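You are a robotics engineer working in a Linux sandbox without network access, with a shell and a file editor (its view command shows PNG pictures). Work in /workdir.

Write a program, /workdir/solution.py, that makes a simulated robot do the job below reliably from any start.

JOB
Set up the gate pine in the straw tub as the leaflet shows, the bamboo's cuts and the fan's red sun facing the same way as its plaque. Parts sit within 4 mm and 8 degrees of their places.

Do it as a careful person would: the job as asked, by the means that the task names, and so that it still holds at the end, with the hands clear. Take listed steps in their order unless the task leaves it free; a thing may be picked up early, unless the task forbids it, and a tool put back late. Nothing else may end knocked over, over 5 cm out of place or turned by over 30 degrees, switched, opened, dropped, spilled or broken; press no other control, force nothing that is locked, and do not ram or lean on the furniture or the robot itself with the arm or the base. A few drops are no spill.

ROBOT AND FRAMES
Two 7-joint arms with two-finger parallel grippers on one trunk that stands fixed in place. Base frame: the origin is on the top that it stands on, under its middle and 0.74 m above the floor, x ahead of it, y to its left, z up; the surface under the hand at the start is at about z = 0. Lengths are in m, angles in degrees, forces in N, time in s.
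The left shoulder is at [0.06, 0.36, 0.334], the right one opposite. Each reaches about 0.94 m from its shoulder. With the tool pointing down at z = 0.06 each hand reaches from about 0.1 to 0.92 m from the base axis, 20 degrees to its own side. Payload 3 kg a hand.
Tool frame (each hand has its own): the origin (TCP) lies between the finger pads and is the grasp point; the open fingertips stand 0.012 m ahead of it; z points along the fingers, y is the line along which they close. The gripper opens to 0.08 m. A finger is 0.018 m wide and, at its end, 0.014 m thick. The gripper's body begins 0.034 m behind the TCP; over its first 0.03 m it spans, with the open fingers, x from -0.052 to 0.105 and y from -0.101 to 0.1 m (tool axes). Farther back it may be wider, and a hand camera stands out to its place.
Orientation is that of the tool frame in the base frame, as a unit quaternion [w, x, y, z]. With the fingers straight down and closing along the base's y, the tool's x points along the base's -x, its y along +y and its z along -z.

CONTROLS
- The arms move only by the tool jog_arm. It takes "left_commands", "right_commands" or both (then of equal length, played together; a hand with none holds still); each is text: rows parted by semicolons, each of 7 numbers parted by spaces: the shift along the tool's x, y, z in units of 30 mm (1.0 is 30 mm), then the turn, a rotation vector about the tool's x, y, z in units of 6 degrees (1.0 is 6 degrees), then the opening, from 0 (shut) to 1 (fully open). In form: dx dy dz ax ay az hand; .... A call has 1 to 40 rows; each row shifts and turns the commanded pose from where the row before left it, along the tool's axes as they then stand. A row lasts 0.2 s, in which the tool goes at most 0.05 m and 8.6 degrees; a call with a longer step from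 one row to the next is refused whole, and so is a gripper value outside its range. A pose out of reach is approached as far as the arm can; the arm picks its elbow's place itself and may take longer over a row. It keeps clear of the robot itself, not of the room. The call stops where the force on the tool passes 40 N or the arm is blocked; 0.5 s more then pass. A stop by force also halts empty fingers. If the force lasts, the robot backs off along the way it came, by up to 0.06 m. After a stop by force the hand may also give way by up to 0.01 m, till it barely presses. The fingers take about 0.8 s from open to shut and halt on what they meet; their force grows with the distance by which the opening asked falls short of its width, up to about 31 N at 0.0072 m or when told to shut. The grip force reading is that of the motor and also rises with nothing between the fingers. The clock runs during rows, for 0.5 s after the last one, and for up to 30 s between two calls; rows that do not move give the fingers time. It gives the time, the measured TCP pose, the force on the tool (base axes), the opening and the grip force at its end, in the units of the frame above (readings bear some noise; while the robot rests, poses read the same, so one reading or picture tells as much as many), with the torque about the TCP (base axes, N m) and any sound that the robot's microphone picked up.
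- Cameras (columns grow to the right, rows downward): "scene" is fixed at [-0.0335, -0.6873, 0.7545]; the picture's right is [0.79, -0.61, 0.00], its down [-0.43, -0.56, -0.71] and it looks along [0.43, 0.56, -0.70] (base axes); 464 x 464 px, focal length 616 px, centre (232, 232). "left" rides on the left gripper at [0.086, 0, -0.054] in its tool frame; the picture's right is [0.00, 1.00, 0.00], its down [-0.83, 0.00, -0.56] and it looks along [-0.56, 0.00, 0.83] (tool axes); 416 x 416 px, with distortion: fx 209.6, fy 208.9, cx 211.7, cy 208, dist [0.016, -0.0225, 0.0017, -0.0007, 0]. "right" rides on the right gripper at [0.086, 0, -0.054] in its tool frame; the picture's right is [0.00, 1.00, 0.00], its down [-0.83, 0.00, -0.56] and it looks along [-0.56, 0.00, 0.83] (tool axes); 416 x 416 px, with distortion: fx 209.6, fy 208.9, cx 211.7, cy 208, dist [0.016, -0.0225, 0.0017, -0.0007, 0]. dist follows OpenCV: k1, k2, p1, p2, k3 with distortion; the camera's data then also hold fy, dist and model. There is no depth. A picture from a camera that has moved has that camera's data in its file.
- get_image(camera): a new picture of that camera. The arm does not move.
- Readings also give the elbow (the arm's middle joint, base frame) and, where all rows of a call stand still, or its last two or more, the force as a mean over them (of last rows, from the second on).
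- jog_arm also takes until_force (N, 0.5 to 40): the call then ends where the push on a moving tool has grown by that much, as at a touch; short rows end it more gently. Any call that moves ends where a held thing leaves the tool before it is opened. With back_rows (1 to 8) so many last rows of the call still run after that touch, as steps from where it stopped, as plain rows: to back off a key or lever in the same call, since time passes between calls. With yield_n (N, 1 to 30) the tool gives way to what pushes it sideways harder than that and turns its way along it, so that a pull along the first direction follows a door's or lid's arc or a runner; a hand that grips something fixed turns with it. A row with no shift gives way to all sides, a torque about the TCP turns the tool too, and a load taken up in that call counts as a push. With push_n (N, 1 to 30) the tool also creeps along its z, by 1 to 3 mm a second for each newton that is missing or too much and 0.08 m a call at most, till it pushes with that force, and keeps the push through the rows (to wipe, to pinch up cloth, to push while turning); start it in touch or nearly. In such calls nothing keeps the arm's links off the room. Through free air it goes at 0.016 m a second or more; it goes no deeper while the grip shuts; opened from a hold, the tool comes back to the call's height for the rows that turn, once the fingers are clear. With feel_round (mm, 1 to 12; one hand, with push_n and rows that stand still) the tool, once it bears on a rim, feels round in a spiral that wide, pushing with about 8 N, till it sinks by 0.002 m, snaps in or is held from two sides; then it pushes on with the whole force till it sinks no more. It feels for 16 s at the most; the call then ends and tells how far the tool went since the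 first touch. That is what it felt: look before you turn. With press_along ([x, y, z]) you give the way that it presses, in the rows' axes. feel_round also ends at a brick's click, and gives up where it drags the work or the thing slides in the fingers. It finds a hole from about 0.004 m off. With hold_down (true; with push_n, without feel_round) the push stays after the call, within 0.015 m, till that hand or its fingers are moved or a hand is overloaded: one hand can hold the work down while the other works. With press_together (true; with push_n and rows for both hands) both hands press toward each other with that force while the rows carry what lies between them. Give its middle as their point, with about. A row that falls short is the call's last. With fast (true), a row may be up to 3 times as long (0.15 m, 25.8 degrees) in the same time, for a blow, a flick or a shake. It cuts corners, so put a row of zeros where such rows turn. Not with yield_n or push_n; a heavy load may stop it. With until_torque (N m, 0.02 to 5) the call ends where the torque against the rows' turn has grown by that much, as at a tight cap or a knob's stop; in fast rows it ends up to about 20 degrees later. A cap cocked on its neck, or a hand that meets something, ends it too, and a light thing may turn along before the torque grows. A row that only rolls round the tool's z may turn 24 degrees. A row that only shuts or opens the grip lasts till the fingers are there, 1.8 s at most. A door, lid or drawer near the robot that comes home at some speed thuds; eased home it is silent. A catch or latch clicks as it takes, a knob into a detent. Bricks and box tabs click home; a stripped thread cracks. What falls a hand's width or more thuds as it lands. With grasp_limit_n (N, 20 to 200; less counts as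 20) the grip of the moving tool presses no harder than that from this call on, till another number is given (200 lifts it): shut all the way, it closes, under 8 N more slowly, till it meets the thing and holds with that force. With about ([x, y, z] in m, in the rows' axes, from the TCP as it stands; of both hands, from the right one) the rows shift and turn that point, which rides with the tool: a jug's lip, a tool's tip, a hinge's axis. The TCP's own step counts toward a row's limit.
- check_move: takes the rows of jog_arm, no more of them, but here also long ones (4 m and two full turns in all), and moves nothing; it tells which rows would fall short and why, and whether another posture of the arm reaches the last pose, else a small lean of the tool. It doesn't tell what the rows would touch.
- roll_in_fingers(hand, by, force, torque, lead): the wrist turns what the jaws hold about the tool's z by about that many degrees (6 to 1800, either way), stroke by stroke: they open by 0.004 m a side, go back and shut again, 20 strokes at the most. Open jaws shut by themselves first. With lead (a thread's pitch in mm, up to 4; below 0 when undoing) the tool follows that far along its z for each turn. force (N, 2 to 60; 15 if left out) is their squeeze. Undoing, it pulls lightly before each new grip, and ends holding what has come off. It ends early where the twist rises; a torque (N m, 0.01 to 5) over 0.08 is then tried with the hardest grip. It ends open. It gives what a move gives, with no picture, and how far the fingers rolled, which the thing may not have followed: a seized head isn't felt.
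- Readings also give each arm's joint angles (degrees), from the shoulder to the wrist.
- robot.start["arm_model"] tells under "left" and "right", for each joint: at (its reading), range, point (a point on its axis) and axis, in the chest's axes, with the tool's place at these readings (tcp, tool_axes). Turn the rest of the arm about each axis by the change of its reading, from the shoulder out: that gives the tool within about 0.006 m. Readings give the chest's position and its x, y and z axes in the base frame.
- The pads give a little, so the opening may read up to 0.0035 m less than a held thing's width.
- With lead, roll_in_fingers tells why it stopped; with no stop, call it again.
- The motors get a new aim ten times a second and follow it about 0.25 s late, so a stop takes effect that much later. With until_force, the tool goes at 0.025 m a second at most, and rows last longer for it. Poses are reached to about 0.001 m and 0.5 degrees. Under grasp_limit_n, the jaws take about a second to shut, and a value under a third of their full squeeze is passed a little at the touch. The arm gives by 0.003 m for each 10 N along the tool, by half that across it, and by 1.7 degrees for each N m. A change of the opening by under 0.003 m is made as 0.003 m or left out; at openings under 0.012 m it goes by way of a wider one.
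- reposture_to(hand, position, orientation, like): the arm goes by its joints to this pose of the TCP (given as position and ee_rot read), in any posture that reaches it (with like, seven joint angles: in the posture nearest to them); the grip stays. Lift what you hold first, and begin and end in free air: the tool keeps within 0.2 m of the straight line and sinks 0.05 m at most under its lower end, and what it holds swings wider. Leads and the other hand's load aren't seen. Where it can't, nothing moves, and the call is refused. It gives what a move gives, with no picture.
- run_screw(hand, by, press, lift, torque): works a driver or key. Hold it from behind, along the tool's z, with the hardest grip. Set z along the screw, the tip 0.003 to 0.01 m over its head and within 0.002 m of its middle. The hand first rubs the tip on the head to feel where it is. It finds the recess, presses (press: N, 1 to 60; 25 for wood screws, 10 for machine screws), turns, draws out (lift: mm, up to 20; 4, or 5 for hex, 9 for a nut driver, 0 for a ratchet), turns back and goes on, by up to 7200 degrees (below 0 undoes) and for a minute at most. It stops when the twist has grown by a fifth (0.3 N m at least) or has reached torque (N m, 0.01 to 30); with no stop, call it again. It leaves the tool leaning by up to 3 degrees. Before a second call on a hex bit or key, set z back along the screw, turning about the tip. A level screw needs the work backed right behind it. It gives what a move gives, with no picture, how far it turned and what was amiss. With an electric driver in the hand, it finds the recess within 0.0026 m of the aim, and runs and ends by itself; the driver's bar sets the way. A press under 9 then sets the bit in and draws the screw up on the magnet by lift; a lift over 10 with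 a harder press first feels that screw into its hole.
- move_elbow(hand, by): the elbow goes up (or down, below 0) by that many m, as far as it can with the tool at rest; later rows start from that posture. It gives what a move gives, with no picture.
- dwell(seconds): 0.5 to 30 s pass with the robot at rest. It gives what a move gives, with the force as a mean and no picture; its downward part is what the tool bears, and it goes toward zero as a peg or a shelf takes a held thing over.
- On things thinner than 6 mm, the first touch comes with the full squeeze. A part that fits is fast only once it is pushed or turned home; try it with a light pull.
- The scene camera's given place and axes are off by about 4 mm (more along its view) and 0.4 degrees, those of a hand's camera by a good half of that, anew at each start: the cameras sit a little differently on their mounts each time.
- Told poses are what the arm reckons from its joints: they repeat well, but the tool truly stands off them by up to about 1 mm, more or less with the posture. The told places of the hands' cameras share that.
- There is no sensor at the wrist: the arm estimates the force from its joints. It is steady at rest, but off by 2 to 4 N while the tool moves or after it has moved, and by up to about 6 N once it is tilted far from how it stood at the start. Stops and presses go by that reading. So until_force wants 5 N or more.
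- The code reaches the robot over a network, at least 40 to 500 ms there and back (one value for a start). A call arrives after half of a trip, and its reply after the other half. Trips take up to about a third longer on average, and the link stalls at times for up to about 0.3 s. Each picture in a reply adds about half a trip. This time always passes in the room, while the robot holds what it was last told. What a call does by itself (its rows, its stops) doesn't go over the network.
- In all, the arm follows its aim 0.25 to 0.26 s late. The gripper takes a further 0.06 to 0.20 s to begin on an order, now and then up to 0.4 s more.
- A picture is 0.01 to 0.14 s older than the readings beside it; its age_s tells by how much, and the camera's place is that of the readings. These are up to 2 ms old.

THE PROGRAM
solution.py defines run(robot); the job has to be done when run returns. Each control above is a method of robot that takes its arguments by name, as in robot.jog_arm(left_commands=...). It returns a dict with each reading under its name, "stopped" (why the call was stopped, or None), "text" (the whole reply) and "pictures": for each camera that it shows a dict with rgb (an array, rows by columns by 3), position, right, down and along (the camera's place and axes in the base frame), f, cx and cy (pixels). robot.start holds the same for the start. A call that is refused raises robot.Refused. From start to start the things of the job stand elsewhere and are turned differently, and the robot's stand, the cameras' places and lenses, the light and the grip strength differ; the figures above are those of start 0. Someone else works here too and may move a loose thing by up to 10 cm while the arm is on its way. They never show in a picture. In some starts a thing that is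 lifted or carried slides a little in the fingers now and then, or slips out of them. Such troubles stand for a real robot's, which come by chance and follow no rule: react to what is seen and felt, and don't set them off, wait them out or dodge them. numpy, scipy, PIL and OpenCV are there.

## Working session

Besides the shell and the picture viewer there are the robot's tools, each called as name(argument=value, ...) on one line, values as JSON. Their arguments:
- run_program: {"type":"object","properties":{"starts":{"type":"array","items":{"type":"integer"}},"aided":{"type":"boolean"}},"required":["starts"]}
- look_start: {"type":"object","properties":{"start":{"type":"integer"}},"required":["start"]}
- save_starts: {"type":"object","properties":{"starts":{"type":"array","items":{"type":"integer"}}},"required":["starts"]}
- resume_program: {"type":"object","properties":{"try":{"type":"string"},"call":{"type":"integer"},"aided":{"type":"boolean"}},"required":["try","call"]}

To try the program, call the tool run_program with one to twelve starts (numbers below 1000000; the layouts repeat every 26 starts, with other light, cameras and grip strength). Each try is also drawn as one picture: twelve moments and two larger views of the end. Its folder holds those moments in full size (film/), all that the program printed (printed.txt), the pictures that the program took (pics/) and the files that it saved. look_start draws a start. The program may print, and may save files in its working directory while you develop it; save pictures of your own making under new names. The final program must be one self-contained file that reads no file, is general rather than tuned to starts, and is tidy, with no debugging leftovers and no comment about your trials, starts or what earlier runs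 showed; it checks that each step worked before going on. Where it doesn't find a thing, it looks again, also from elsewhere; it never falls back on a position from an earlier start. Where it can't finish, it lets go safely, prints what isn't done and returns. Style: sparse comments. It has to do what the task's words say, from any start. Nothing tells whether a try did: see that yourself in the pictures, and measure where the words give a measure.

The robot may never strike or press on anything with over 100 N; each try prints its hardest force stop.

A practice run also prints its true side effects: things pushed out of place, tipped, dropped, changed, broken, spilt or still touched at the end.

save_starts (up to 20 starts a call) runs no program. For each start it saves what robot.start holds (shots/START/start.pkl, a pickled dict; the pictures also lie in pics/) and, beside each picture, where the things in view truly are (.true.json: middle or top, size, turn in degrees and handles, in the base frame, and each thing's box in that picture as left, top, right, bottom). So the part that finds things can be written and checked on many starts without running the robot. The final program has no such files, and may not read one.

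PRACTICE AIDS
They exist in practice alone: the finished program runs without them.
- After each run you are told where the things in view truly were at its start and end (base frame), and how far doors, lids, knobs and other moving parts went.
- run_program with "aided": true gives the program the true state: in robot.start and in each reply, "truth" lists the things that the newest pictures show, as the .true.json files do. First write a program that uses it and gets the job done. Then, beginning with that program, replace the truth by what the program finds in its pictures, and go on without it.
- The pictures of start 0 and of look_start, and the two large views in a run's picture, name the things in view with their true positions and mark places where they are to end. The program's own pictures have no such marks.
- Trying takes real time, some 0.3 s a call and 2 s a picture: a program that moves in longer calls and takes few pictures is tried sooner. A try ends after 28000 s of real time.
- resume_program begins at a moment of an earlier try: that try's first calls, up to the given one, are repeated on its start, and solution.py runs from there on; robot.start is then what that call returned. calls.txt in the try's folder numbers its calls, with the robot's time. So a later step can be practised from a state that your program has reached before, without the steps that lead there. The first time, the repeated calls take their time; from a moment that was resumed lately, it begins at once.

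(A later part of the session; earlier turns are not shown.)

```bash
cd /workdir; cat src/d_vision.py
```

```text
# ---------------------------------------------------------------- how the things look

# Ranges of hue, saturation and brightness, and how well plain black passes for the colour.
COLOURS = {"red": ((-6, 9), (0.5, 2), (0, 300), 0.3),
           "clay": ((9, 18), (0.48, 0.75), (15, 200), 0),
           "bark": ((16, 27), (0.3, 0.65), (0, 160), 0.5),
           "wood": ((24, 33), (0.24, 0.58), (20, 300), 0),
           "straw": ((34, 46), (0.4, 0.8), (25, 300), 0),
           "cream": ((35, 62), (0.09, 0.37), (85, 300), 0),
           "bamboo": ((58, 98), (0.28, 0.7), (0, 300), 0.3),
           "leaf": ((98, 128), (0.26, 0.7), (0, 300), 0.4),
           "purple": ((-80, -22), (0.26, 0.8), (0, 300), 0.5),
           "paper": ((-180, 180), (-1, 0.09), (165, 300), 0),
           "grey": ((-180, 180), (-1, 0.13), (25, 300), 0)}

# Bits of outline. Each lies off its centre by the radii, square to its tangent and to the line of sight,
# and counts only where that direction has a share of more than "least" along "face",
# and the line of sight one of less than "steep" along the thing's z.
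Marks = namedtuple("Marks", "colour centre tangent radii face least width sharp steep")


def marks(colour, centre, tangent, radii=0.0, face=0.0, least=-1.0, width=0.012, sharp=1.0):
    n = len(centre)
    vectors = [np.broadcast_to(v, (n, 3)) for v in (centre, unit(tangent), np.add(radii, 1e-6), face)]
    return Marks(np.full(n, colour), *vectors, *(np.broadcast_to(v, n) for v in (least, width, sharp, 2.0)))


def joined(*groups):
    return Marks(*map(np.concatenate, zip(*groups)))


def both_ways(some):
    return joined(some, some._replace(tangent=-some.tangent))


def along(points):
    return np.roll(points, -1, 0) - np.roll(points, 1, 0)


def tube(colour, radius, low, high, step, **more):
    centres = np.linspace(low, high, int((high - low) / step) + 1)[:, None] * Z
    return both_ways(marks(colour, centres, Z, radius, width=radius, **more))


def blob(colour, height, radius, half, sharp=0.25):
    k = np.arange(30)
    ways = rot(2, 2.4 * k) @ rot(1, np.arccos(1 - (k + 0.5) / 15)) @ Z
    return marks(colour, 0 * ways + height * Z, ways, [radius, radius, half], sharp=sharp)


def rim(colour, points, up, tangents=None, **more):
    """The border of a flat face, which lies to the left of the points."""
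    tangents = along(points) if tangents is None else tangents
    return marks(colour, points, tangents, face=unit(np.cross(tangents, up)), least=0.22, **more)


def ridge(colour, points, one, other, **more):
    """The edge between two faces with these normals, while the one shows and the other is hidden."""
    face = unit(one + other)
    return marks(colour, points, np.cross(one, other), face=face, least=(face * one).sum(-1), **more)


def polygon(corners, step):
    """Points on the sides, and the sides' directions."""
    corners = np.array(corners, float)
    points, tangents = [], []
    for a, b in zip(corners, np.roll(corners, -1, 0)):
        n = int(length(b - a) / step) + 1
        points += list(a + (np.arange(n)[:, None] + 0.5) / n * (b - a))
        tangents += [unit(b - a)] * n
    return np.array(points), np.array(tangents)


def rectangle(x0, x1, y0, y1, step):
    return polygon([(x0, y0, 0), (x1, y0, 0), (x1, y1, 0), (x0, y1, 0)], step)


def stem_marks(colour, top):
    return joined(tube(colour, STEM_RADIUS - 0.0006, 0.007, top - 0.003, 0.005),
                  both_ways(ridge(colour, circle(0.003, n=8), circle(1, n=8), -Z, width=0.004)))


def pole_marks(whole):
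    outward, slope = circle(1, n=28), CUT_HEIGHT / POLE_RADIUS / 2
    oval = outward + slope * outward[:, 1:2] * Z
    cut, bore = (r * oval + (whole - CUT_HEIGHT / 2) * Z for r in (POLE_RADIUS, BORE_RADIUS))
    up = unit(np.array([0, -slope, 1]))
    sides = tube("bamboo", POLE_RADIUS, 0.008, whole - 0.012, 0.009, face=Y)
    return joined(sides._replace(least=1 - 2 * (whole - sides.centre[:, 2]) / CUT_HEIGHT),
                  both_ways(ridge("bamboo", circle(POLE_RADIUS - 0.0015, n=16), circle(1, n=16), -Z)),
                  rim("cream", circle(POLE_RADIUS - 0.002, n=16)[::-1], -Z, sharp=0.0),
                  rim("cream", cut, up, width=0.002), rim("cream", bore[::-1], up, width=0.002),
                  ridge("bamboo", cut, outward, up, width=0.005))


def fan_marks():
    arc = rot(1, np.linspace(43, -43, 5) * DEG) @ (0.044 * Z) + 0.081 * Z
    points, tangents = polygon([(0.004, 0, 0.085), *arc, (-0.004, 0, 0.085)], 0.007)
    outward = np.cross(tangents, -Y)
    sun = circle(0.0095, n=24) @ rot(0, 90 * DEG).T + [0, -BLADE / 2, 0.11]
    faces = rim("red", sun, -Y, width=0.005), rim("straw", sun * [-0.6, -1, 1], Y, width=0.003, sharp=0.0)
    edges = [ridge("straw", (points + side * BLADE / 2)[:-2], outward[:-2], side, width=0.003) for side in (Y, -Y)]
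    return joined(stem_marks("red", FAN_STEM), *faces, both_ways(joined(*edges)))


def tub_marks():
    holes = [hole + circle(BIG_HOLE, n=16) if name in POLES else hole + circle(SMALL_HOLE, n=12)
             for name, hole in HOLES.items() if name != "ring"]
    return joined(rim("cream", circle(0.089, TUB_TOP, 30), Z, sharp=0.1),
                  *(rim("cream", hole[::-1], Z, width=0.005) for hole in holes))


def block_marks(solid):
    x, y, z = solid.half
    points, tangents = rectangle(-x, x, -y, y, 0.016)
    outward = np.cross(tangents, Z)
    return joined(both_ways(ridge("wood", points + 2 * z * Z, outward, Z)),
                  ridge("wood", points, outward, -Z, sharp=0.5))


def marks_of(kind):
    if kind in POLES:
        return pole_marks(POLES[kind])
    if kind in SPRIGS:
        stem, whole, radius = SPRIGS[kind]
        if kind == "pine":  # the needles' tips hardly show
            whole, radius = whole - 0.005, radius - 0.0015
        head = blob(token_of(kind)[0], (stem + whole) / 2, radius - 0.0005, (whole - stem) / 2)
        stalk = stem_marks("bamboo" if kind == "cabbage" else "bark", stem)
        below = (stem + whole) / 2 - stalk.centre[:, 2]
        return joined(stalk._replace(steep=np.sqrt(np.maximum(1 - (radius / below) ** 2, 0))), head)
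    if kind == "ring":
        rope = circle(RING_RADIUS, n=32)
        return both_ways(marks("straw", rope, along(rope), ROPE_RADIUS, width=0.004))
    if kind == "leaflet":
        points, tangents = rectangle(-0.21, 0.21, 0, 0.297, 0.025)
        R = axes(LEAFLET_FACE)
        return rim("paper", apply(LEAFLET_FACE, points), R[:, 2], tangents @ R.T, width=0.007)
    if kind == "corner":
        points, tangents = rectangle(-0.7, 0, -1.2, 0, 0.03)
        keep = (points[:, :2] == 0).any(1)
        return rim("grey", points[keep], Z, tangents[keep], width=0.03)
    if kind == "pot":
        return joined(rim("clay", circle(0.08, 0.14, 24), Z), ridge("clay", circle(0.052, 0, 16), circle(1, n=16), -Z))
    if kind == "twine":
        return joined(*(blob("leaf", z, 0.036, 0.022) for z in (0.022, 0.052)))
    return fan_marks() if kind == "fan" else tub_marks() if kind == "tub" else block_marks(solids_of(kind)[0])


def token_of(kind):
    """A point of the thing that shows a telling colour from all sides."""
    if kind in POLES:
        return "bamboo", POLES[kind] / 2 * Z
    if kind in SPRIGS:
        return {"pine": "leaf", "berry": "red", "cabbage": "leaf purple"}[kind], sum(SPRIGS[kind][:2]) / 2 * Z
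    colour, point = {"ring": ("straw", RING_RADIUS * X), "fan": ("straw", 0.105 * Z), "tub": ("cream", TUB_TOP * Z),
                     "leaflet": ("paper", (0, -0.04, 0.1)), "corner": ("grey", (-0.05, -0.05, 0)),
                     "pot": ("clay", 0.07 * Z), "twine": ("leaf", 0.036 * Z)}.get(kind, ("wood", 0.04 * Z))
    return colour, np.array(point)


# ---------------------------------------------------------------- pictures

def band(value, span, soft):
    return np.clip(np.minimum(value - span[0], span[1] - value) / soft + 1, 0, 1)


def sample(image, u, v):
    u, v = (np.ascontiguousarray(c, np.float32).reshape(len(c), -1) for c in (u, v))
    return cv2.remap(image, u, v, cv2.INTER_LINEAR, borderMode=cv2.BORDER_REPLICATE)


def grey_gain(rgb):
    """Gains for the three colours that make the table grey."""
    smooth = cv2.blur(rgb[:len(rgb) * 2 // 3].astype(np.float32), (5, 5)).reshape(-1, 3) + 4
    smooth = smooth[(smooth[:, 1] > 50) & (smooth[:, 1] < 200)]
    casts, cast = np.log(smooth / smooth[:, 1:2]), np.zeros(3)
    for reach in (0.35, 0.2, 0.1, 0.06, 0.04):
        apart = length(casts - cast)
        cast = casts[apart <= max(reach, apart.min())].mean(0)
    return np.exp(-cast)


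class Shot:
    """A picture from a hand's camera, and what of the robot was in the way."""

    def __init__(self, picture, arm, robot_solids, things):
        self.arm, self.things, self.drift = arm, things, np.eye(4)
        self.told = pose(picture["position"], np.c_[picture["right"], picture["down"], picture["along"]])
        self.f = picture["f"]
        self.lens = np.array([[self.f, 0, picture["cx"]], [0, picture.get("fy", self.f), picture["cy"]], [0, 0, 1]])
        self.size = picture["rgb"].shape[1::-1]
        maps = cv2.initUndistortRectifyMap(self.lens, np.array(picture.get("dist", [0.0] * 5)), None, self.lens,
                                           self.size, cv2.CV_32FC1)
        rgb = cv2.remap(picture["rgb"].astype(np.float32), *maps, cv2.INTER_CUBIC, borderMode=cv2.BORDER_REPLICATE)
        rgb = np.clip(rgb, 0, 255)
        self.rgb = cv2.GaussianBlur((rgb * arm.gain ** (1 - (rgb / 255) ** 4)).astype(np.float32), (0, 0), 0.6)
        u, v = np.meshgrid(*(np.arange(0.5, n, 2) for n in self.size))
        self.rays = unit(np.stack([u, v, np.ones_like(u)], -1) @ np.linalg.inv(self.lens).T).astype(np.float32)
        self.shades, self.depths = {}, {}
        apart = [s for s in robot_solids if distance(self.eye, [s], 0.02) > 0.005]
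        self.robot_depth = self.depth = self.depth_of(apart)
        self.robot_depth[[0, -1]] = self.robot_depth[:, [0, -1]] = 0

    @property
    def camera(self):
        return self.told @ self.arm.eye @ self.drift

    @property
    def eye(self):
        return place(self.camera)

    def shade(self, colours):
        """For each pixel, how well it passes for one of the colours."""
        if colours not in self.shades:
            r, g, b = cv2.split(self.rgb)
            across, up, bright = r - (g + b) / 2, 0.866 * (g - b), self.rgb.max(-1)
            hue, chroma = np.arctan2(up, across) / DEG, np.hypot(across, up)
            fits = []
            for hues, saturations, brightness, black in map(COLOURS.get, colours.split()):
                fits += [band(hue, hues, 4 + 90 / (chroma + 2)) * band(chroma / (bright + 10), saturations, 0.07)
                         * band(bright, brightness, 25), black * band(bright, (-1, 9), 9)]
            self.shades[colours] = np.max(fits, axis=0).astype(np.float32)
        return self.shades[colours]

    def depth_of(self, solids):
        """At half the resolution, the distance to the first of the solids."""
        rays = self.rays.reshape(-1, 3)
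        out = np.full(len(rays), 9, np.float32)
        for s in solids:
            local = (inverse(s.pose) @ self.camera).astype(np.float32)
            eye, far, reach = place(local), length(place(local)), length(s.half) + 0.003
            live = np.flatnonzero(rays @ (-eye @ axes(local)) > (np.sqrt(far ** 2 - reach ** 2) if far > reach else -9))
            ways, t = axes(local) @ rays[live].T, np.full(len(live), max(far - reach, 0.005), np.float32)
            last = np.full(len(live), 9.0)
            for _ in range(30):
                d = solid_distance(s, eye[:, None] + ways * t)
                hit = d < 0.001
                out[live[hit]] = np.minimum(out[live[hit]], (t + d)[hit])
                on = ~hit & (d < last)
                live, ways, t, last = live[on], ways[:, on], (t + d)[on], d[on]
                if not len(live):
                    break
        return out.reshape(self.rays.shape[:2])

    def look_for(self, thing, alone=False):
        """Notes what hides the thing. Alone, it is also taken as hidden wherever a thing of its colour stands."""
        self.depth = self.robot_depth
        for other in self.things:
            if other is thing or other.lost or other.kind == "corner":
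                continue
            if other not in self.depths or abs(self.depths[other][0] - other.pose).max() > 0.002:
                self.depths[other] = other.pose, self.depth_of(other.solids())
            depth = self.depths[other][1]
            alike = alone and thing.colour.startswith(other.colour)
            self.depth = np.minimum(self.depth, np.where(depth < 9, 0, depth) if alike else depth)

    def pixels(self, seen):
        """Column and row of points in the camera's frame."""
        z = np.maximum(seen[..., 2], 1e-3)
        return [self.lens[k, k] * seen[..., k] / z + self.lens[k, 2] for k in (0, 1)]

    def shows(self, seen):
        u, v = (np.clip(c / 2, 0, n - 1).astype(int) for c, n in zip(self.pixels(seen), self.depth.shape[::-1]))
        return (length(seen) < self.depth[v, u] + 0.002) & (seen[..., 2] > 0.02)

    def shades_at(self, colours, seen):
        """Shades at points that are given along the second axis for these colours."""
        u, v = self.pixels(seen)
        out = np.zeros(u.shape, np.float32)
        for name in np.unique(colours):
            some = colours == name
            out[:, some] = sample(self.shade(name), u[:, some], v[:, some])
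        return out

    def outline(self, some, poses):
        """In the camera's frame: the marks' points and outward directions, and which of them can be seen."""
        T = (inverse(self.camera) @ poses).astype(np.float32)
        centre, tangent, radii, face = (v.astype(np.float32) for v in some[1:5])
        sight = centre - place(inverse(T)).astype(np.float32)[..., None, :]
        outward = unit(np.cross(sight, tangent))
        points = apply(T, centre + radii * unit(radii * outward))
        valid = ((outward * face).sum(-1) > some.least) & (-sight[..., 2] < some.steep * length(sight))
        return points, outward @ flip(axes(T)), valid & self.shows(points)


# ---------------------------------------------------------------- fitting

def agreement(some, poses, shots, blur):
    """For each pose, the sum of how well the marks lie on a border of their colour, and how many were in sight."""
    total, count = 0.0, 0.0
    spread = 0.3 + 0.7 * (np.arange(len(some.least)) * 0.618 % 1)
    for shot in shots:
        points, outward, valid = shot.outline(some, poses)
        step = np.maximum(blur * spread, 1.6 * points[..., 2] / shot.f).astype(np.float32)
        inside = shot.shades_at(some.colour, points - np.minimum(step, some.width)[..., None] * outward)
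        outside = shot.shades_at(some.colour, points + step[..., None] * outward)
        total = total + (valid * inside * (1 - 0.7 * outside)).sum(-1)
        count = count + valid.sum(-1)
    return total, count


def scores(thing, poses, shots, blur):
    total, count = agreement(thing.marks, poses, shots, blur)
    return total - 0.3 * count


def lookalikes(thing, T, shot, n):
    """Poses in which the thing looks much the same in the picture as at T."""
    sight = unit(place(inverse(T) @ shot.camera) - thing.token)
    shift, turn = RNG.normal(size=(2, n, 1))
    change = np.c_[0.012 * shift * sight, 0.25 * turn * unit(np.cross(sight, Z))]
    return nudged(T, RNG.choice(thing.marks.centre, n), change)


def anneal(thing, shots, poses, spread, bonus=lambda poses: 0.0):
    """Breeds from the poses that agree best, in ever finer steps from the spread down; the best pose and its score."""
    size = max(length(np.ptp(thing.marks.centre, axis=0)), 0.05)
    turns = np.array([1.5, 1.5, 6 if thing.kind in POLES or thing.kind == "fan" else 2.5]) / size
    for shot in shots:
        shot.look_for(thing, alone=True)
    for k, step in enumerate(np.geomspace(spread, 0.0012, 13)):
        score = scores(thing, poses, shots, 0.002 + step) + bonus(poses)
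        order = np.argsort(-score)[:20]
        best = poses[order[0]], score[order[0]]
        change = RNG.normal(size=(220, 6)) * np.r_[1, 1, 1, turns] * step * thing.freedom
        change *= (RNG.random((220, 6)) < 0.5) * np.exp(RNG.normal(-0.3, 0.7, (220, 1)))
        brood = nudged(poses[RNG.choice(order, 220)], RNG.choice(thing.marks.centre, 220), change)
        poses = np.vstack([poses[order], brood])
        if k % 3 == 1 and thing.loose:
            poses = np.vstack([poses, *(lookalikes(thing, best[0], shot, 750 // len(shots)) for shot in shots)])
        if k % 3 == 2:
            swings = nudged(best[0], thing.token, RNG.normal(size=(400, 6)) * [0.001, 0.001, 0.001, 0.4, 0.4, 0])
            slides = best[0] @ pose(np.linspace(-0.15, 0.15, 0 if thing.loose else 60)[:, None] * X)
            poses = np.vstack([poses, slides, swings if thing.round else best[0] @ spin(np.arange(4, 360, 4) * DEG)])
    return best


def find_edges(thing, shot, reach):
    """The likeliest edge within so many pixels of each mark: the marks' centres and radii, the normals of the planes
    through the camera and the edges, and weights."""
    shot.look_for(thing)
    points, outward, valid = shot.outline(thing.marks, thing.pose)
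    some, points, outward = Marks(*(v[valid] for v in thing.marks)), points[valid], outward[valid]
    if not valid.any():
        return points, np.zeros(0), points, np.zeros(0)
    offsets = np.arange(-reach - 2, reach + 2.1, 0.5)
    pixel = length(points) / shot.f
    line = points + offsets[:, None, None] * pixel[:, None] * outward
    tone, shade = sample(shot.rgb, *shot.pixels(line)), shot.shades_at(some.colour, line)
    slope = length(tone[4:] - tone[:-4])
    before, here, after = slope[1:-3], slope[2:-2], slope[3:-1]
    merit = (here >= before) * (here >= after) * here / (here + 14 + 0.15 * tone[4:-4].mean(-1))
    merit *= (0.1 + np.maximum(shade[:-8], shade[1:-7])) * (1 - 0.6 * shade[8:])
    best = (merit * np.exp(-(offsets[4:-4, None] / reach) ** 2 / 2)).argmax(0), np.arange(len(points))
    bend = np.maximum(2 * here[best] - before[best] - after[best], 1e-6)
    offset = offsets[4:-4][best[0]] + np.clip((after[best] - before[best]) / bend / 4, -0.25, 0.25)
    sight = unit(points + (offset * pixel)[:, None] * outward)
    planes = unit(outward - (outward * sight).sum(-1, keepdims=True) * sight)
    radii = ((points - apply(inverse(shot.camera) @ thing.pose, some.centre)) * outward).sum(-1)
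    return some.centre, radii, planes, some.sharp * merit[best]


def adjust(things, shots, reaches=(5, 3, 2), arms=()):
    """Puts the things' outlines on their edges. Each shot may have drifted a little, and the cameras of the given arms
    may sit differently on their hands. Gives the covariance of each thing's pose, in its own axes."""
    priors = [np.repeat([0.005, 0.08], 3) * thing.freedom + 1e-7 for thing in things]
    priors += [np.repeat([0.0005, 0.0015], 3)] * len(shots) + [np.repeat([0.003, 0.005], 3)] * len(arms)
    block = {key: slice(6 * k, 6 * k + 6) for k, key in enumerate([*things, *shots, *arms])}
    prior = np.concatenate(priors)
    for reach in reaches:
        rows, offs, weights = [], [], []
        for thing, shot in itertools.product(things, shots):
            centres, radii, planes, weight = find_edges(thing, shot, reach)
            T = inverse(shot.camera) @ thing.pose
            seen, turned = apply(T, centres), planes @ axes(T)
            row = np.zeros((len(seen), len(prior)))
            row[:, block[thing]] = np.c_[turned, np.cross(centres, turned)]
            for key in {shot, shot.arm} & set(block):
                row[:, block[key]] = -np.c_[planes, np.cross(seen, planes)]
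            scale = shot.f / length(seen)
            rows.append(scale[:, None] * row)
            offs.append(scale * ((seen * planes).sum(-1) + radii))
            weights.append(weight)
        J, offs, weights = map(np.concatenate, (rows, offs, weights))
        past = np.zeros(len(prior))
        for key, T in [(shot, shot.drift) for shot in shots] + [(arm, arm.eye) for arm in arms]:
            past[block[key]] = np.r_[place(T), to_vector(axes(T))]
        x = np.zeros(len(prior))
        for _ in range(8):
            w = 3 * weights / (1 + ((offs + J @ x) / (0.6 * reach)) ** 2) ** 2
            doubt = np.linalg.inv(J.T @ (w[:, None] * J) + np.diag(prior ** -2.0))
            x = -doubt @ (J.T @ (w * offs) + past / prior ** 2)
        for keys, name in ((things, "pose"), (shots, "drift"), (arms, "eye")):
            for key in keys:
                setattr(key, name, nudged(getattr(key, name), 0 * Z, x[block[key]]))
    return [doubt[block[thing], block[thing]] for thing in things]


def tally(thing, shots, where=None):
    """The agreement of the thing where it is taken to be, or at the given pose."""
    for shot in shots:
        shot.look_for(thing)
    total, count = agreement(thing.marks, (thing.pose if where is None else where)[None], shots, 0.005)
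    return total[0], count[0]


def quality(thing, shots, where=None, if_hidden=0.0):
    """From 0 to 1: how well the thing shows."""
    total, count = tally(thing, shots, where)
    return (total + 6 * if_hidden) / (count + 6)


def token_places(thing, shots, count):
    """The places over the table from which the thing's telling colour shows best."""
    heights = np.arange(0.006, 0.14, 0.012) if thing.loose else [thing.token[2]]
    grid = np.stack(np.meshgrid(np.arange(-0.14, 0.86, 0.007), np.arange(-0.85, 0.92, 0.007), heights), -1)
    grid = grid.reshape(len(grid), -1, 3).astype(np.float32)
    votes = 0.0
    for shot in shots:
        shot.look_for(thing, alone=True)
        seen = apply(inverse(shot.camera).astype(np.float32), grid)
        shade = cv2.GaussianBlur(shot.shade(thing.colour), (0, 0), 1.2 if thing.loose else 7)
        votes = votes + shot.shows(seen) * (sample(shade, *shot.pixels(seen)) - 0.35)
    votes, grid = votes.ravel(), grid.reshape(-1, 3)
    votes, grid = votes[votes > 0.15], grid[votes > 0.15]
    out = []
    while len(votes) and len(out) < count:
        out.append(grid[votes.argmax()])
        far = length(grid - out[-1]) > (0.05 if thing.loose else 0.1)
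        votes, grid = votes[far], grid[far]
    return out


def seek(thing, shots, solids):
    """The best pose and score of the thing anywhere on the table, turned any way and clear of the solids."""
    balls = balls_of(thing.shape)[::2]

    def resting(poses):
        if not thing.loose:
            return np.zeros(len(poses))
        low = (apply(poses, balls[:, :3])[..., 2] - balls[:, 3]).min(-1)
        sunk = -np.minimum(low, gap(poses, balls, solids))
        return -2000 * np.maximum(sunk - 0.004, 0) - 300 * np.maximum(low - 0.08, 0) - 100 * np.maximum(low - 0.004, 0)

    best, n = (None, 0.0), 4000
    everywhere = product((0.45, 0.55, 0.65), (-0.3, -0.1, 0.1, 0.3), [thing.token[2]])
    for point in everywhere if thing.kind == "leaflet" else token_places(thing, shots, 5):
        R = rot(2, RNG.uniform(-np.pi, np.pi, n))
        scatter = RNG.normal(size=(n, 3)) * [0.04, 0.04, 0]
        if thing.kind == "leaflet":  # it faces the robot, and its white is too like the table's grey to lead to it
            R, scatter = rot(2, RNG.normal(-np.pi / 2, 0.25, n)), scatter * [1.2, 2.5, 0]
        elif thing.loose:
            level = (thing.kind != "ring") * np.pi / 2 + RNG.normal(0, 0.1, n)
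            tilt = np.where(RNG.random(n) < 0.3, level, np.arccos(RNG.uniform(-1, 1, n)))
            R = R @ rot(0, tilt) @ rot(2, RNG.uniform(0, 7, n))
            scatter = RNG.normal(size=(n, 3)) * ([0.02, 0.02, 0.004] if thing.kind in POLES else 0.004)
        seeds = pose(point + scatter, R) @ pose(-thing.token)
        seeds = seeds[np.argsort(-resting(seeds).clip(max=-2), kind="stable")[:1200]]
        best = max(best, anneal(thing, shots, seeds, 0.006 if thing.loose else 0.015, resting), key=lambda b: b[1])
    return best


def standing_on(feet):
    return (pose(feet[:, None]) @ TURNS).reshape(-1, 4, 4)


def seek_standing(thing, shots, feet):
    """The best pose and score of the thing upright on one of the points."""
    def firm(poses):
        off = length(place(poses)[:, None] - feet).min(1)
        return -(off / 0.003) ** 2 - (angle_between(poses[:, :3, 2], Z) / (3 * DEG)) ** 2

    return anneal(thing, shots, standing_on(feet), 0.003, firm)


def seek_slid(thing, shot, n=2500):
    """The best pose of the thing if it was pushed over the table."""
    points = thing.marks.centre[::9]
    heights, middle = apply(thing.pose, points)[:, 2], apply(thing.pose, points).mean(0)
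    slides = pose(middle + RNG.uniform(-0.11, 0.11, (n, 3)) * [1, 1, 0], rot(2, RNG.normal(0, 0.2, n))) @ pose(-middle)
    return anneal(thing, [shot], slides @ thing.pose, 0.008,
                  lambda poses: -2000 * abs(apply(poses, points)[..., 2] - heights).max(-1))[0]


def departure(thing, poses, start):
    """How far the thing's outline gets from where it is at the start pose."""
    if thing.kind == "ring":
        return length(place(poses) - place(start)) + RING_RADIUS * length(poses[..., :3, 2] - start[:3, 2])
    points = thing.marks.centre[::7] * ([0, 0, 1] if thing.round else 1)
    return length(apply(poses, points) - apply(start, points)).max(-1)


def refit(thing, shots, families=(), holder=None):
    """Looks for the thing near where it is taken to be and from each family of poses, clear of its holder's palm."""
    def likely(poses):
        sunk = -gap(inverse(poses) @ holder.tool, PALM_BALLS, thing.shape) if holder else 0
        return -1.5 * np.log(1 + (departure(thing, poses, start) / 0.004) ** 2) - 3000 * np.maximum(sunk - 0.003, 0)

    start = thing.pose
    change = RNG.normal(size=(300, 6)) * np.repeat([0.003, 0.04], 3) * thing.freedom
    near = np.vstack([start[None], nudged(start, thing.token, change)])
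    best = max((anneal(thing, shots, seeds, 0.004, likely) for seeds in (near, *families)), key=lambda fit: fit[1])[0]
    thing.pose = best @ spin(-heading(inverse(start) @ best)) if thing.round else best


def slips(part, tool, n=1500):
    """Poses that a held part may have taken between the fingers."""
    change = RNG.normal(size=(n, 6)) * [0.009, 0.002, 0.009, 0.3, 0.45, 0.3] * (RNG.random((n, 6)) < 0.45)
    poses = nudged(tool, 0 * Z, change) @ inverse(tool) @ part.pose
    return poses @ pose(RNG.normal(0, 0.012, (n, 1)) * (RNG.random((n, 1)) < 0.3) * Z)
```

```bash
cd /workdir; cat src/f_grasp.py
```

```text
# ---------------------------------------------------------------- planning grips

APPROACH, RETREAT, HOVER = 0.065, 0.035, 0.015
GAPE, LOOSE = 0.014, 0.008
HANDOVER_PRICE, SNUG_PRICE, DROP_PRICE, DEAR = 3.0, 2.0, 60.0, 14.0
SNUG, SHOVE = 0.45, 0.035
RING_TILT = 20 * DEG

# Tool poses in the part's frame, by style and by turn about the part's axis.
Grips = namedtuple("Grips", "poses width cost")
Way = namedtuple("Way", "arm grip width start track price")
Relay = namedtuple("Relay", "posture way price")


def price_of(plan):
    return plan.price if plan else np.inf


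def reaching(point, lean, roll, short, tilt=0):
    """The tool pose that stops short of the point, leaning from straight above towards +x."""
    return back(pose(point, rot(1, (lean + 180) * DEG) @ rot(2, roll * DEG) @ rot(1, tilt * DEG)), short)


def grip_styles(part):
    """Rows of: pose, width between the fingers, cost for each turn."""
    def style(point, lean, roll, short, width, cost=0.0, tilt=0):
        return reaching(point, lean, roll, short, tilt), width, cost + 0 * TURN_ANGLES

    kind = part.kind
    if kind == "ring":
        for lean, roll, tilt in product((0, 90), (90, -90), (-20, 0, 20)):
            yield style(RING_RADIUS * X, lean, roll, 0.004 if lean else 0.0075, 2 * ROPE_RADIUS, abs(tilt) / 20, tilt)
    elif kind in POLES:
        whole = POLES[kind]
        heights = np.r_[whole - 0.031, np.arange(whole - CUT_HEIGHT, 0.02, -0.022)]
        for height, lean, roll in product(heights, (25, 38, 50, 64, 77, 90, 110), (0, 180)):
            reach = whole - CUT_HEIGHT / 2 * (1 + abs(np.cos(TURN_ANGLES))) - height
            cost = np.where(reach > 0.002, 0.4 * (reach < 0.008), np.inf)
            yield style(height * Z, lean, roll, 0.004 * (lean > 60), 2 * POLE_RADIUS, cost)
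    else:
        for height, lean, roll in product(np.arange(part.stem - 0.01, 0.009, -0.012), range(60, 136, 15), (0, 180)):
            yield style(height * Z, lean, roll, 0.003, 2 * STEM_RADIUS, 0.2)
            if height < 0.03 or height > part.stem - 0.02 or kind == "fan":
                yield style(height * Z, lean, roll, 0.0075, 2 * STEM_RADIUS, 1.0)
    if kind == "fan":
        flat = np.where(abs(np.sin(TURN_ANGLES)) < 0.01, 0, np.inf)
        for lean, roll, short in product(range(0, 91, 15), (0, 180), (0.003, 0.014)):
            cost = flat if lean > 40 or short < 0.01 else np.inf
            yield style((FAN_LENGTH - 0.016) * Z, lean, roll, short, BLADE, cost)
    if kind in SPRIGS:
        stem, whole, radius = SPRIGS[kind]
        middle, half = (stem + whole) / 2 * Z, (whole - stem) / 2
        for lean, roll in product((15, 30, 42, 54, 66, 78, 90, 110), (0, 180)):
            yield style(middle, lean, roll, 0.002, 2 * radius, 0.6)
        for skew, roll, tilt in product((-58, -44, -28, 28, 44, 58), (0, 180), (0, 13, 26)):
            extra = max(half - radius, 0) * abs(np.sin(skew * DEG))
            yield style(middle, 90, roll + skew, 0.002, 2 * (radius + extra), 1.5 + (extra / 0.0023) ** 2, tilt)


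def all_grips(part):
    poses, width, cost = map(np.array, zip(*grip_styles(part)))
    poses, width = TURNS @ poses[:, None], np.repeat(width[:, None], len(TURNS), 1)
    cost[hand_gap(poses, width + LOOSE, part.shape) < 0.0025] = np.inf
    keep = np.isfinite(cost).any(1)
    return Grips(poses[keep], width[keep], cost[keep])


def pinch(room):
    """The price of having little room."""
    return np.where(room > 0.002, 5 * np.maximum(1 - room / 0.014, 0) ** 2, np.inf)


def crowding(grips, grip, width):
    """The price of having one hand at each of the grips while the other has the given one."""
    live = np.isfinite(grips.cost)
    poses, widths = grips.poses[live], grips.width[live] + GAPE
    room = np.min([hand_gap(back(poses, by), widths, moved(back(grip, own), hand_solids(width + GAPE)))
                   for by, own in ((0, 0), (0.025, 0), (0, 0.025))], axis=0)
    apart = angle_between(poses[:, :3, 2], grip[:3, 2])
    price = np.full(live.shape, np.inf)
    price[live] = pinch(room) + np.maximum(110 * DEG - apart, 0)
    return price


def any_turn(price, part):
    return np.broadcast_to(price.min(1, keepdims=True), price.shape) if part.round else price


def cheapest(price, count):
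    """Indices of some cheap grips that are not much alike."""
    price = price.copy()
    for _ in range(count):
        style, turn = np.unravel_index(price.argmin(), price.shape)
        if np.isinf(price[style, turn]):
            break
        yield style, turn
        price[style, np.cos(TURN_ANGLES - TURN_ANGLES[turn])[:price.shape[1]] > 0.8] += 2
        price[style, turn] = np.inf
        price[max(style - 4, 0):style + 5] += 0.4


class Options:
    """One track of straight tool moves for each grip; tracks are priced roughly and checked on demand."""

    def __init__(self, arm, grips, tracks, gapes, solids, body, leeway, graze):
        self.arm, self.grips, self.gapes, self.solids = arm, grips, gapes, solids
        self.tracks = tracks.reshape(len(tracks), -1, 4, 4)
        self.ways = {}
        live = np.flatnonzero(np.isfinite(grips.cost))
        room = np.full(len(live), 0.05)
        for step in np.argsort(self.tracks[:, 0, 2, 3]):
            tools, widths = self.tracks[step, live], grips.width.flat[live] + gapes[step]
            ends = 0.01 * leeway ** 2 if step in (0, len(tracks) - 1) else 0
            room = np.minimum(room, hand_gap(tools, widths, solids[1:] + arm.base) - ends + graze)
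            good = (room > 0.002) & (hand_gap(tools, widths, solids[:1]) > 0.0002)
            live, room = live[good], room[good]
        self.cost = np.full(grips.cost.size, np.inf)
        tools, widths = self.tracks[[0, len(tracks) // 2]][:, live], grips.width.flat[live]
        berth, leave = (hand_gap(tools, widths, robot).min(0) for robot in (body, arm.guard))
        self.cost[live] = grips.cost.flat[live] + pinch(room) + 90 * np.maximum(0.04 - berth, 0) + 5 * (leave < 0.004)
        q, index = arm.postures(self.tracks[len(tracks) // 2, live], 20 * DEG)
        price = np.full(grips.cost.size, np.inf)
        np.minimum.at(price, live[index], self.posture_cost(q, arm.link_room(q, solids)))
        self.price = (price + self.cost).reshape(grips.cost.shape)

    def posture_cost(self, q, room):
        return self.arm.price(q) + np.where(room > 0.012, 100 * np.maximum(0.035 - room, 0), np.inf)

    def way(self, index):
        """The checked way for a grip, or None; its price is put right."""
        k = np.ravel_multi_index(index, self.price.shape)
        if k not in self.ways:
            arm, track, width = self.arm, self.tracks[:, k], self.grips.width[index]
            hand = hand_balls(width + GAPE)
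            q = now = arm.postures(track[:1])[0]
            price = np.zeros(len(q))
            for step in range(len(track)):
                if not len(q):
                    break
                path, good = arm.follow(now, between(track[max(step - 1, 0)], track[step], 0.025, 8 * DEG))
                now = path[-1]
                room = np.minimum(arm.link_room(now, self.solids), arm.own_room(now, hand))
                price = np.maximum(price, self.posture_cost(now, room))
                q, now, price = (v[good & np.isfinite(price)] for v in (q, now, price))
            self.price[index] = total = price.min(initial=np.inf) + self.cost[k]
            self.ways[k] = Way(arm, self.grips.poses[index], width, q[price.argmin()], track, total) if len(q) else None
        return self.ways[k]

    def best(self, extra=0.0):
        """Index of the cheapest grip that holds up, or None."""
        for _ in range(200):
            total = self.price + extra
            index = np.unravel_index(total.argmin(), total.shape)
            if np.isinf(total[index]):
                break
            known = np.ravel_multi_index(index, total.shape) in self.ways
            if self.way(index) and known:
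                return index
        return None

    def best_way(self):
        index = self.best()
        return None if index is None else self.way(index)


def cheapest_way(options):
    return min((some.best_way() for some in options), key=price_of)


class Planner(Watcher):
    leeway = 1.0  # scales the straight ways in and out
    graze = 0.0  # by how much the hand may come closer to things than otherwise
    passes = 0  # handovers of the part in work

    def options(self, arm, part, grips, tracks, gapes):
        solids = self.obstacles(arm, [part, *self.riders(part)], REST)
        return Options(arm, grips, np.array(tracks), gapes, solids, self.body, self.leeway, self.graze)

    def pick_options(self, arm, part, grips):
        tools, k = part.pose @ grips.poses, self.leeway
        upright = part.pose[2, 2] > 0.9 and part.kind != "ring"
        rise = part.pose[:3, 2] * 0.06 if upright else k * 0.07 * Z
        level = abs(tools[..., 2, 2:3]) < 0.7
        first = shifted(back(tools, np.where(level[..., 0], RETREAT + k * 0.01, k * APPROACH)), level * k * 0.03 * Z)
        tracks = (first, back(tools, k * RETREAT), back(tools, k * 0.015), tools,
                  shifted(tools, rise / 2), shifted(tools, rise))
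        return self.options(arm, part, grips, tracks, [GAPE] * 4 + [0] * 2)

    def seat(self, part):
        return self.tub.pose @ pose(HOLES[part.hole] - part.depth * Z)

    def place_options(self, arm, part, grips):
        """The ring goes down over the poles and ends tipped, since one finger is under it."""
        solids, seat, k = self.obstacles(arm, [part], REST), self.seat(part), self.leeway
        seated = level = seat @ grips.poses
        if part.kind == "ring":
            tips = to_matrix(RING_TILT * np.cross(unit(place(grips.poses) * [1, 1, 0]), Z))
            seated = seat @ pose(RING_RADIUS * np.sin(RING_TILT) * Z, tips) @ grips.poses
            above = shifted(level, axes(seat) @ [0, 0.006, max(POLES.values()) - HOLE_DEPTH + HOVER])
            aside = shifted(above, k * 0.025 * Z)
        else:
            above = shifted(level, (HOLE_DEPTH + HOVER) * Z)
            aside = shifted(above, axes(seat) @ (k ** 2 * 0.022 * unit(HOLES[part.hole] * [1, 1, 0]) + k * 0.025 * Z))
        live, drop = np.isfinite(grips.cost), np.zeros(grips.cost.shape)
        heights, opened = np.arange(0, 0.021 if k == 1 else 0.026, 0.005), grips.width[live] + LOOSE
        room = np.array([hand_gap(shifted(seated[live], h * Z), opened, solids) for h in heights])
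        if part.kind == "fan":  # its blade must not come down on the fingers
            caught = [hand_gap(shifted(grips.poses[live], h * Z), opened, part.shape) < 0.003 for h in heights]
            room[1:][np.logical_or.accumulate(caught[1:])] = -1
        drop[live] = heights[(DROP_PRICE * heights[:, None] + pinch(room + self.graze)).argmin(0)]
        tools = shifted(seated, drop[..., None] * Z)
        fall, turn = place(tools) - place(above), to_vector(axes(tools) @ flip(axes(above)))
        down = [pose(place(above) + t * fall, to_matrix(t * turn) @ axes(above)) for t in (0, 0.33, 0.66)]
        out = -tools[..., :3, 2]
        out = np.where(place(grips.poses)[..., 2:] > part.stem, unit(out + 1.5 * Z), out)
        away = [shifted(tools, out * by) for by in (0, 0.015, max(k * RETREAT, 0.025))]
        tracks = aside, *down, *away, shifted(away[-1], k ** 2 * 0.025 * Z)
        grips = grips._replace(cost=grips.cost + DROP_PRICE * drop)
        return self.options(arm, part, grips, tracks, [0] * 4 + [LOOSE] * 4)

    def worth(self, part, grips, places, arm, relays):
        """For each grip of the arm, the price of placing the part from it with so many handovers at most."""
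        for _ in range(4):
            for index in list(cheapest(places[arm].price, 5)):
                places[arm].way(index)
        price = places[arm].price
        if relays:
            onward = self.worth(part, grips, places, self.other(arm), relays - 1)
            for index in cheapest(onward[:, :1] if part.round else onward, 6):
                relay = crowding(grips, grips.poses[index], grips.width[index]) + onward[index]
                price = np.minimum(price, relay + HANDOVER_PRICE + grips.cost)
        return any_turn(price, part)

    def plan_pick(self, part):
        """The pick that leads to the part's place most easily, with the price of it all."""
        grips = all_grips(part)
        picks = {arm: self.pick_options(arm, part, grips) for arm in self.arms}
        places = {arm: self.place_options(arm, part, grips) for arm in self.arms}
        best = None
        for relays, arm in itertools.product(range(3), self.arms):
            if price_of(best) < 2 + HANDOVER_PRICE * relays:
                break
            worth = self.worth(part, grips, places, arm, relays)
            for _ in range(40):
                index = picks[arm].best(worth)
                if index is None or relays:
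                    break
                before = worth[index]
                places[arm].way((index[0], places[arm].price[index[0]].argmin()) if part.round else index)
                worth = any_turn(places[arm].price, part).copy()
                if worth[index] <= before:
                    break
            if index is not None and picks[arm].price[index] + worth[index] < price_of(best):
                best = picks[arm].way(index)._replace(price=picks[arm].price[index] + worth[index])
        return best

    def snugly(self, plan, subject, dear):
        """Makes the plan, with less leeway if that is what it takes."""
        self.leeway = 1.0
        roomy = plan(subject)
        if price_of(roomy) > dear:
            self.leeway = SNUG
            snug = plan(subject)
            if price_of(snug) + SNUG_PRICE < price_of(roomy):
                return snug
        self.leeway = 1.0
        return roomy

    def plan_fetch(self, part):
        return self.snugly(self.plan_pick, part, DEAR)

    def hardship(self, part):
        """The prices of the easiest pick of the part and of the easiest way into its place, added."""
        grips, total = all_grips(part), 0
        for options in (self.pick_options, self.place_options):
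            if np.isfinite(total):
                total += price_of(cheapest_way(options(arm, part, grips) for arm in self.arms))
        return total

    def plan_place(self, arm, angles=np.arange(0, 360, 5) * DEG):
        poses = spin(angles if arm.held.round else [0]) @ arm.grip[None, None]
        grips = Grips(poses, np.full(poses.shape[:2], arm.span), np.zeros(poses.shape[:2]))
        return self.place_options(arm, arm.held, grips).best_way()

    def plan_descent(self, arm):
        """The way down for the part as it now sits in the hand. If it can't be turned, the hand may brush others."""
        angles = heading(inverse(self.tub.pose) @ arm.held.pose) + np.array([0, -4, 4]) * DEG
        way = self.plan_place(arm, angles)
        if way is None and not arm.held.round:
            self.graze = 0.0045
            way = self.plan_place(arm)
            self.graze = 0.0
        return way

    def plan_onward(self, arm):
        """The way of the held part into its place, or a handover if that is better."""
        way = self.plan_place(arm)
        return min(way, self.plan_handover(arm), key=price_of) if price_of(way) > 6 and self.passes < 7 else way

    def plan_put_down(self, arm, n=3000):
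        """A way to lay the held part on a free spot of the table."""
        part, (yaw, tilt, roll) = arm.held, RNG.uniform(-np.pi, np.pi, (3, n))
        R = rot(2, yaw) @ rot(0, (part.kind != "ring") * np.pi / 2 + tilt / 7) @ rot(2, roll)
        poses = pose(RNG.uniform((0.2, -0.5, 0), (0.55, 0.5, 0), (n, 3)), R) @ pose(-part.token)
        balls = balls_of(part.shape)
        heights = apply(poses, balls[:, :3])[..., 2] - balls[:, 3]
        poses = shifted(poses, (0.002 - heights.min(-1, keepdims=True)) * Z)
        free = gap(poses, balls, self.obstacles(arm, [part], REST)[1:]) > 0.04
        cost = np.where(free, 40 * np.ptp(heights, axis=-1), np.inf)
        tools = poses[None] @ arm.grip
        tracks = shifted(tools, 0.06 * Z), tools, back(tools, 0.02), shifted(back(tools, RETREAT), 0.03 * Z)
        grips = Grips(np.broadcast_to(arm.grip, tools.shape), np.full((1, n), arm.span), cost[None])
        return self.options(arm, part, grips, tracks, [0] + [GAPE] * 3).best_way()

    def plan_nudge(self, ring, short):
        """A way to push the ring towards its place with the tips of the shut fingers, stopping short by so much."""
        off, outward = (place(ring.pose) - place(self.seat(ring))) * [1, 1, 0], TURNS[:, :3, 0]
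        push = outward @ off
        touches = np.array([pose(0.0035 * rot(1, (lean - 90) * DEG) @ Z)
                            @ reaching(RING_RADIUS * X, lean, roll, ROPE_RADIUS + 0.0125)
                            for lean, roll in product((48, 58, 68, 77), (0, 180))])
        tools = pose(place(self.seat(ring)) + off + 0.001 * Z) @ TURNS @ touches[:, None]
        cost = np.where(push > 0.5 * length(off), 1500 * length(off - push[:, None] * outward), np.inf)
        near = shifted(tools, (short + 0.005) * outward)
        far = shifted(back(near, RETREAT), 0.02 * Z)
        tracks = far, near, shifted(tools, (short - push)[:, None] * outward), near, far
        return self.plan_push(ring, tracks, np.tile(cost, (len(tools), 1)))

    def plan_shove(self, thing, push, n=1500):
        """A way to push the thing by so much over the table, with the tips of the shut fingers."""
        balls, riders = balls_of(thing.solids()), self.riders(thing)
        others = self.surroundings([thing, *riders])[1:] + self.body
        free = gap(pose(np.linspace(0, 1, 6)[:, None] * push), balls, others)
        if free.min() < min(free[0], 0.004) - 0.001:
            return None
        glance, yaw, lean, roll = RNG.uniform([-15, 0, 0, 0], [15, 360, 75, 360], (n, 4)).T * DEG
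        target = RNG.choice(balls, n)
        tips = target[:, :3] - (target[:, 3:] + 0.018) * (rot(2, glance * thing.loose) @ unit(push))
        tips[:, 2] = np.maximum(tips[:, 2], 0.003 + 0.016 * np.sin(lean))
        tools, shut = back(pose(tips, rot(2, yaw) @ rot(1, np.pi - lean) @ rot(2, roll)), 0.012), np.zeros(n)
        touch, above = (hand_gap(back(tools, by), shut, thing.solids()) for by in (0, 0.02))
        spared = np.minimum(gap(tools, BODY_BALLS, thing.solids()),
                            hand_gap(tools, shut, [s for t in riders for s in t.solids()]))
        good = (touch > 0.003) & (touch < 0.011) & (above > 0.003) & (spared > 0.012)
        lever = target[:, :3] - apply(thing.pose, thing.token[None])
        askew = abs(np.cross(unit(push), lever)[:, 2])
        cost = np.where(good, 2 * abs(glance) + 100 * askew + 30 * length(lever), np.inf)
        far, end = back(tools, APPROACH), shifted(tools, push + touch[:, None] * unit(push))
        tracks = np.array([far, tools, end, shifted(tools, push), shifted(far, push)])
        return self.plan_push(thing, tracks[:, None], cost[None] - cost.min() if good.any() else cost[None])

    def plan_room(self, part, things):
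        """Of these things, the one to push so that the part is easier to handle, and the way; or None twice."""
        self.leeway, best = SNUG, (np.inf, None, None)
        now = self.hardship(part)
        for thing, yaw, far in itertools.product(things, range(0, 360, 20), (SHOVE, 2 * SHOVE, 3.5 * SHOVE)):
            push, stood = far * rot(2, yaw * DEG) @ X, thing.pose
            way = self.plan_shove(thing, push) if thing.loose or far == SHOVE else None
            if way:
                self.shift(thing, shifted(stood, push))
                then = self.hardship(part)
                self.shift(thing, stood)
                price = then + way.price / 3 + 15 * far + 4 * (thing is not part)
                if then < now - 1 and price < best[0]:
                    best = price, thing, way
        return best[1:]

    def plan_push(self, thing, tracks, cost):
        grips = Grips(tracks[1], np.zeros(cost.shape), cost)
        return cheapest_way(self.options(arm, thing, grips, tracks, [0] * 5) for arm in self.arms)

    def plan_handover(self, giver):
        """The giver's posture and the taker's way for passing the part on towards its place."""
        part, taker = giver.held, self.other(giver)
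        grips = all_grips(part)
        places = {arm: self.place_options(arm, part, grips) for arm in self.arms}
        crowded, best = crowding(grips, giver.grip, giver.span) + HANDOVER_PRICE, None
        for relays in range(3):
            if price_of(best) < 6 + (HANDOVER_PRICE + 1.5 * self.passes) * (relays + 1):
                break
            crowded += 1.5 * self.passes
            price = crowded + self.worth(part, grips, places, taker, relays)
            candidates = list(cheapest(price, 8))
            for index in candidates if not relays else ():
                last = (index[0], places[taker].price[index[0]].argmin()) if part.round else index
                price[index] = crowded[index] + price_of(places[taker].way(last))
            for index in sorted(candidates, key=price.__getitem__):
                found = price[index] < price_of(best) and self.meeting(giver, taker, grips.poses[index])
                if found:
                    way = Way(taker, grips.poses[index], grips.width[index], found[1], None, 0)
                    best = Relay(found[0], way, price[index])
        return best

    def meeting(self, giver, taker, taking):
        """Postures of both arms, in free air, from which the taker can close in on its grip."""
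        grip = giver.grip
        across = unit(grip[:3, 2] - taking[:3, 2])
        level = unit(np.cross(across, np.eye(3)[np.argmin(abs(across))]))
        x, z, swing, yaw = product((0.36, 0.48), (0.4, 0.48), range(0, 360, 20), (-30, 0, 30)).T
        R = rot(2, (yaw + 90 * giver.side - 90) * DEG) @ rot(1, swing * DEG) \
            @ np.array([np.cross(across, level), across, level])
        where = pose(np.c_[x, 0 * x, z], R) @ pose(-(place(grip) + place(taking)) / 2)
        hand, best = hand_balls(0.05), []
        for arm, tools in ((giver, where @ grip), (taker, back(where @ taking, APPROACH))):
            solids = self.surroundings([giver.held]) + self.other(arm).base
            q, index = arm.postures(tools, 20 * DEG)
            price = arm.price(q)
            price[(gap(tools, hand, solids)[index] < 0.04) | (arm.link_room(q, solids) < 0.04)] = np.inf
            least, posture = np.full(len(tools), np.inf), np.zeros((len(tools), 7))
            order = np.argsort(-price)
            least[index[order]], posture[index[order]] = price[order], q[order]
            best.append((least, posture))
        total = best[0][0] + best[1][0]
        for k in np.argsort(total)[:12]:
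            if np.isinf(total[k]):
                break
            give, take = best[0][1][k], best[1][1][k]
            path, near = taker.follow(take, between(back(where[k] @ taking, APPROACH), where[k] @ taking, 0.025, 1))
            away = giver.follow(give, between(where[k] @ grip, back(where[k] @ grip, APPROACH), 0.025, 1))[1]
            apart = min(taker.link_room(path, giver.solids(give)).min(), giver.link_room(give, taker.solids(path[-1])))
            if near and away and min(apart, giver.own_room(give, hand), taker.own_room(take, hand)) > 0.025:
                return give, take
        return None
```

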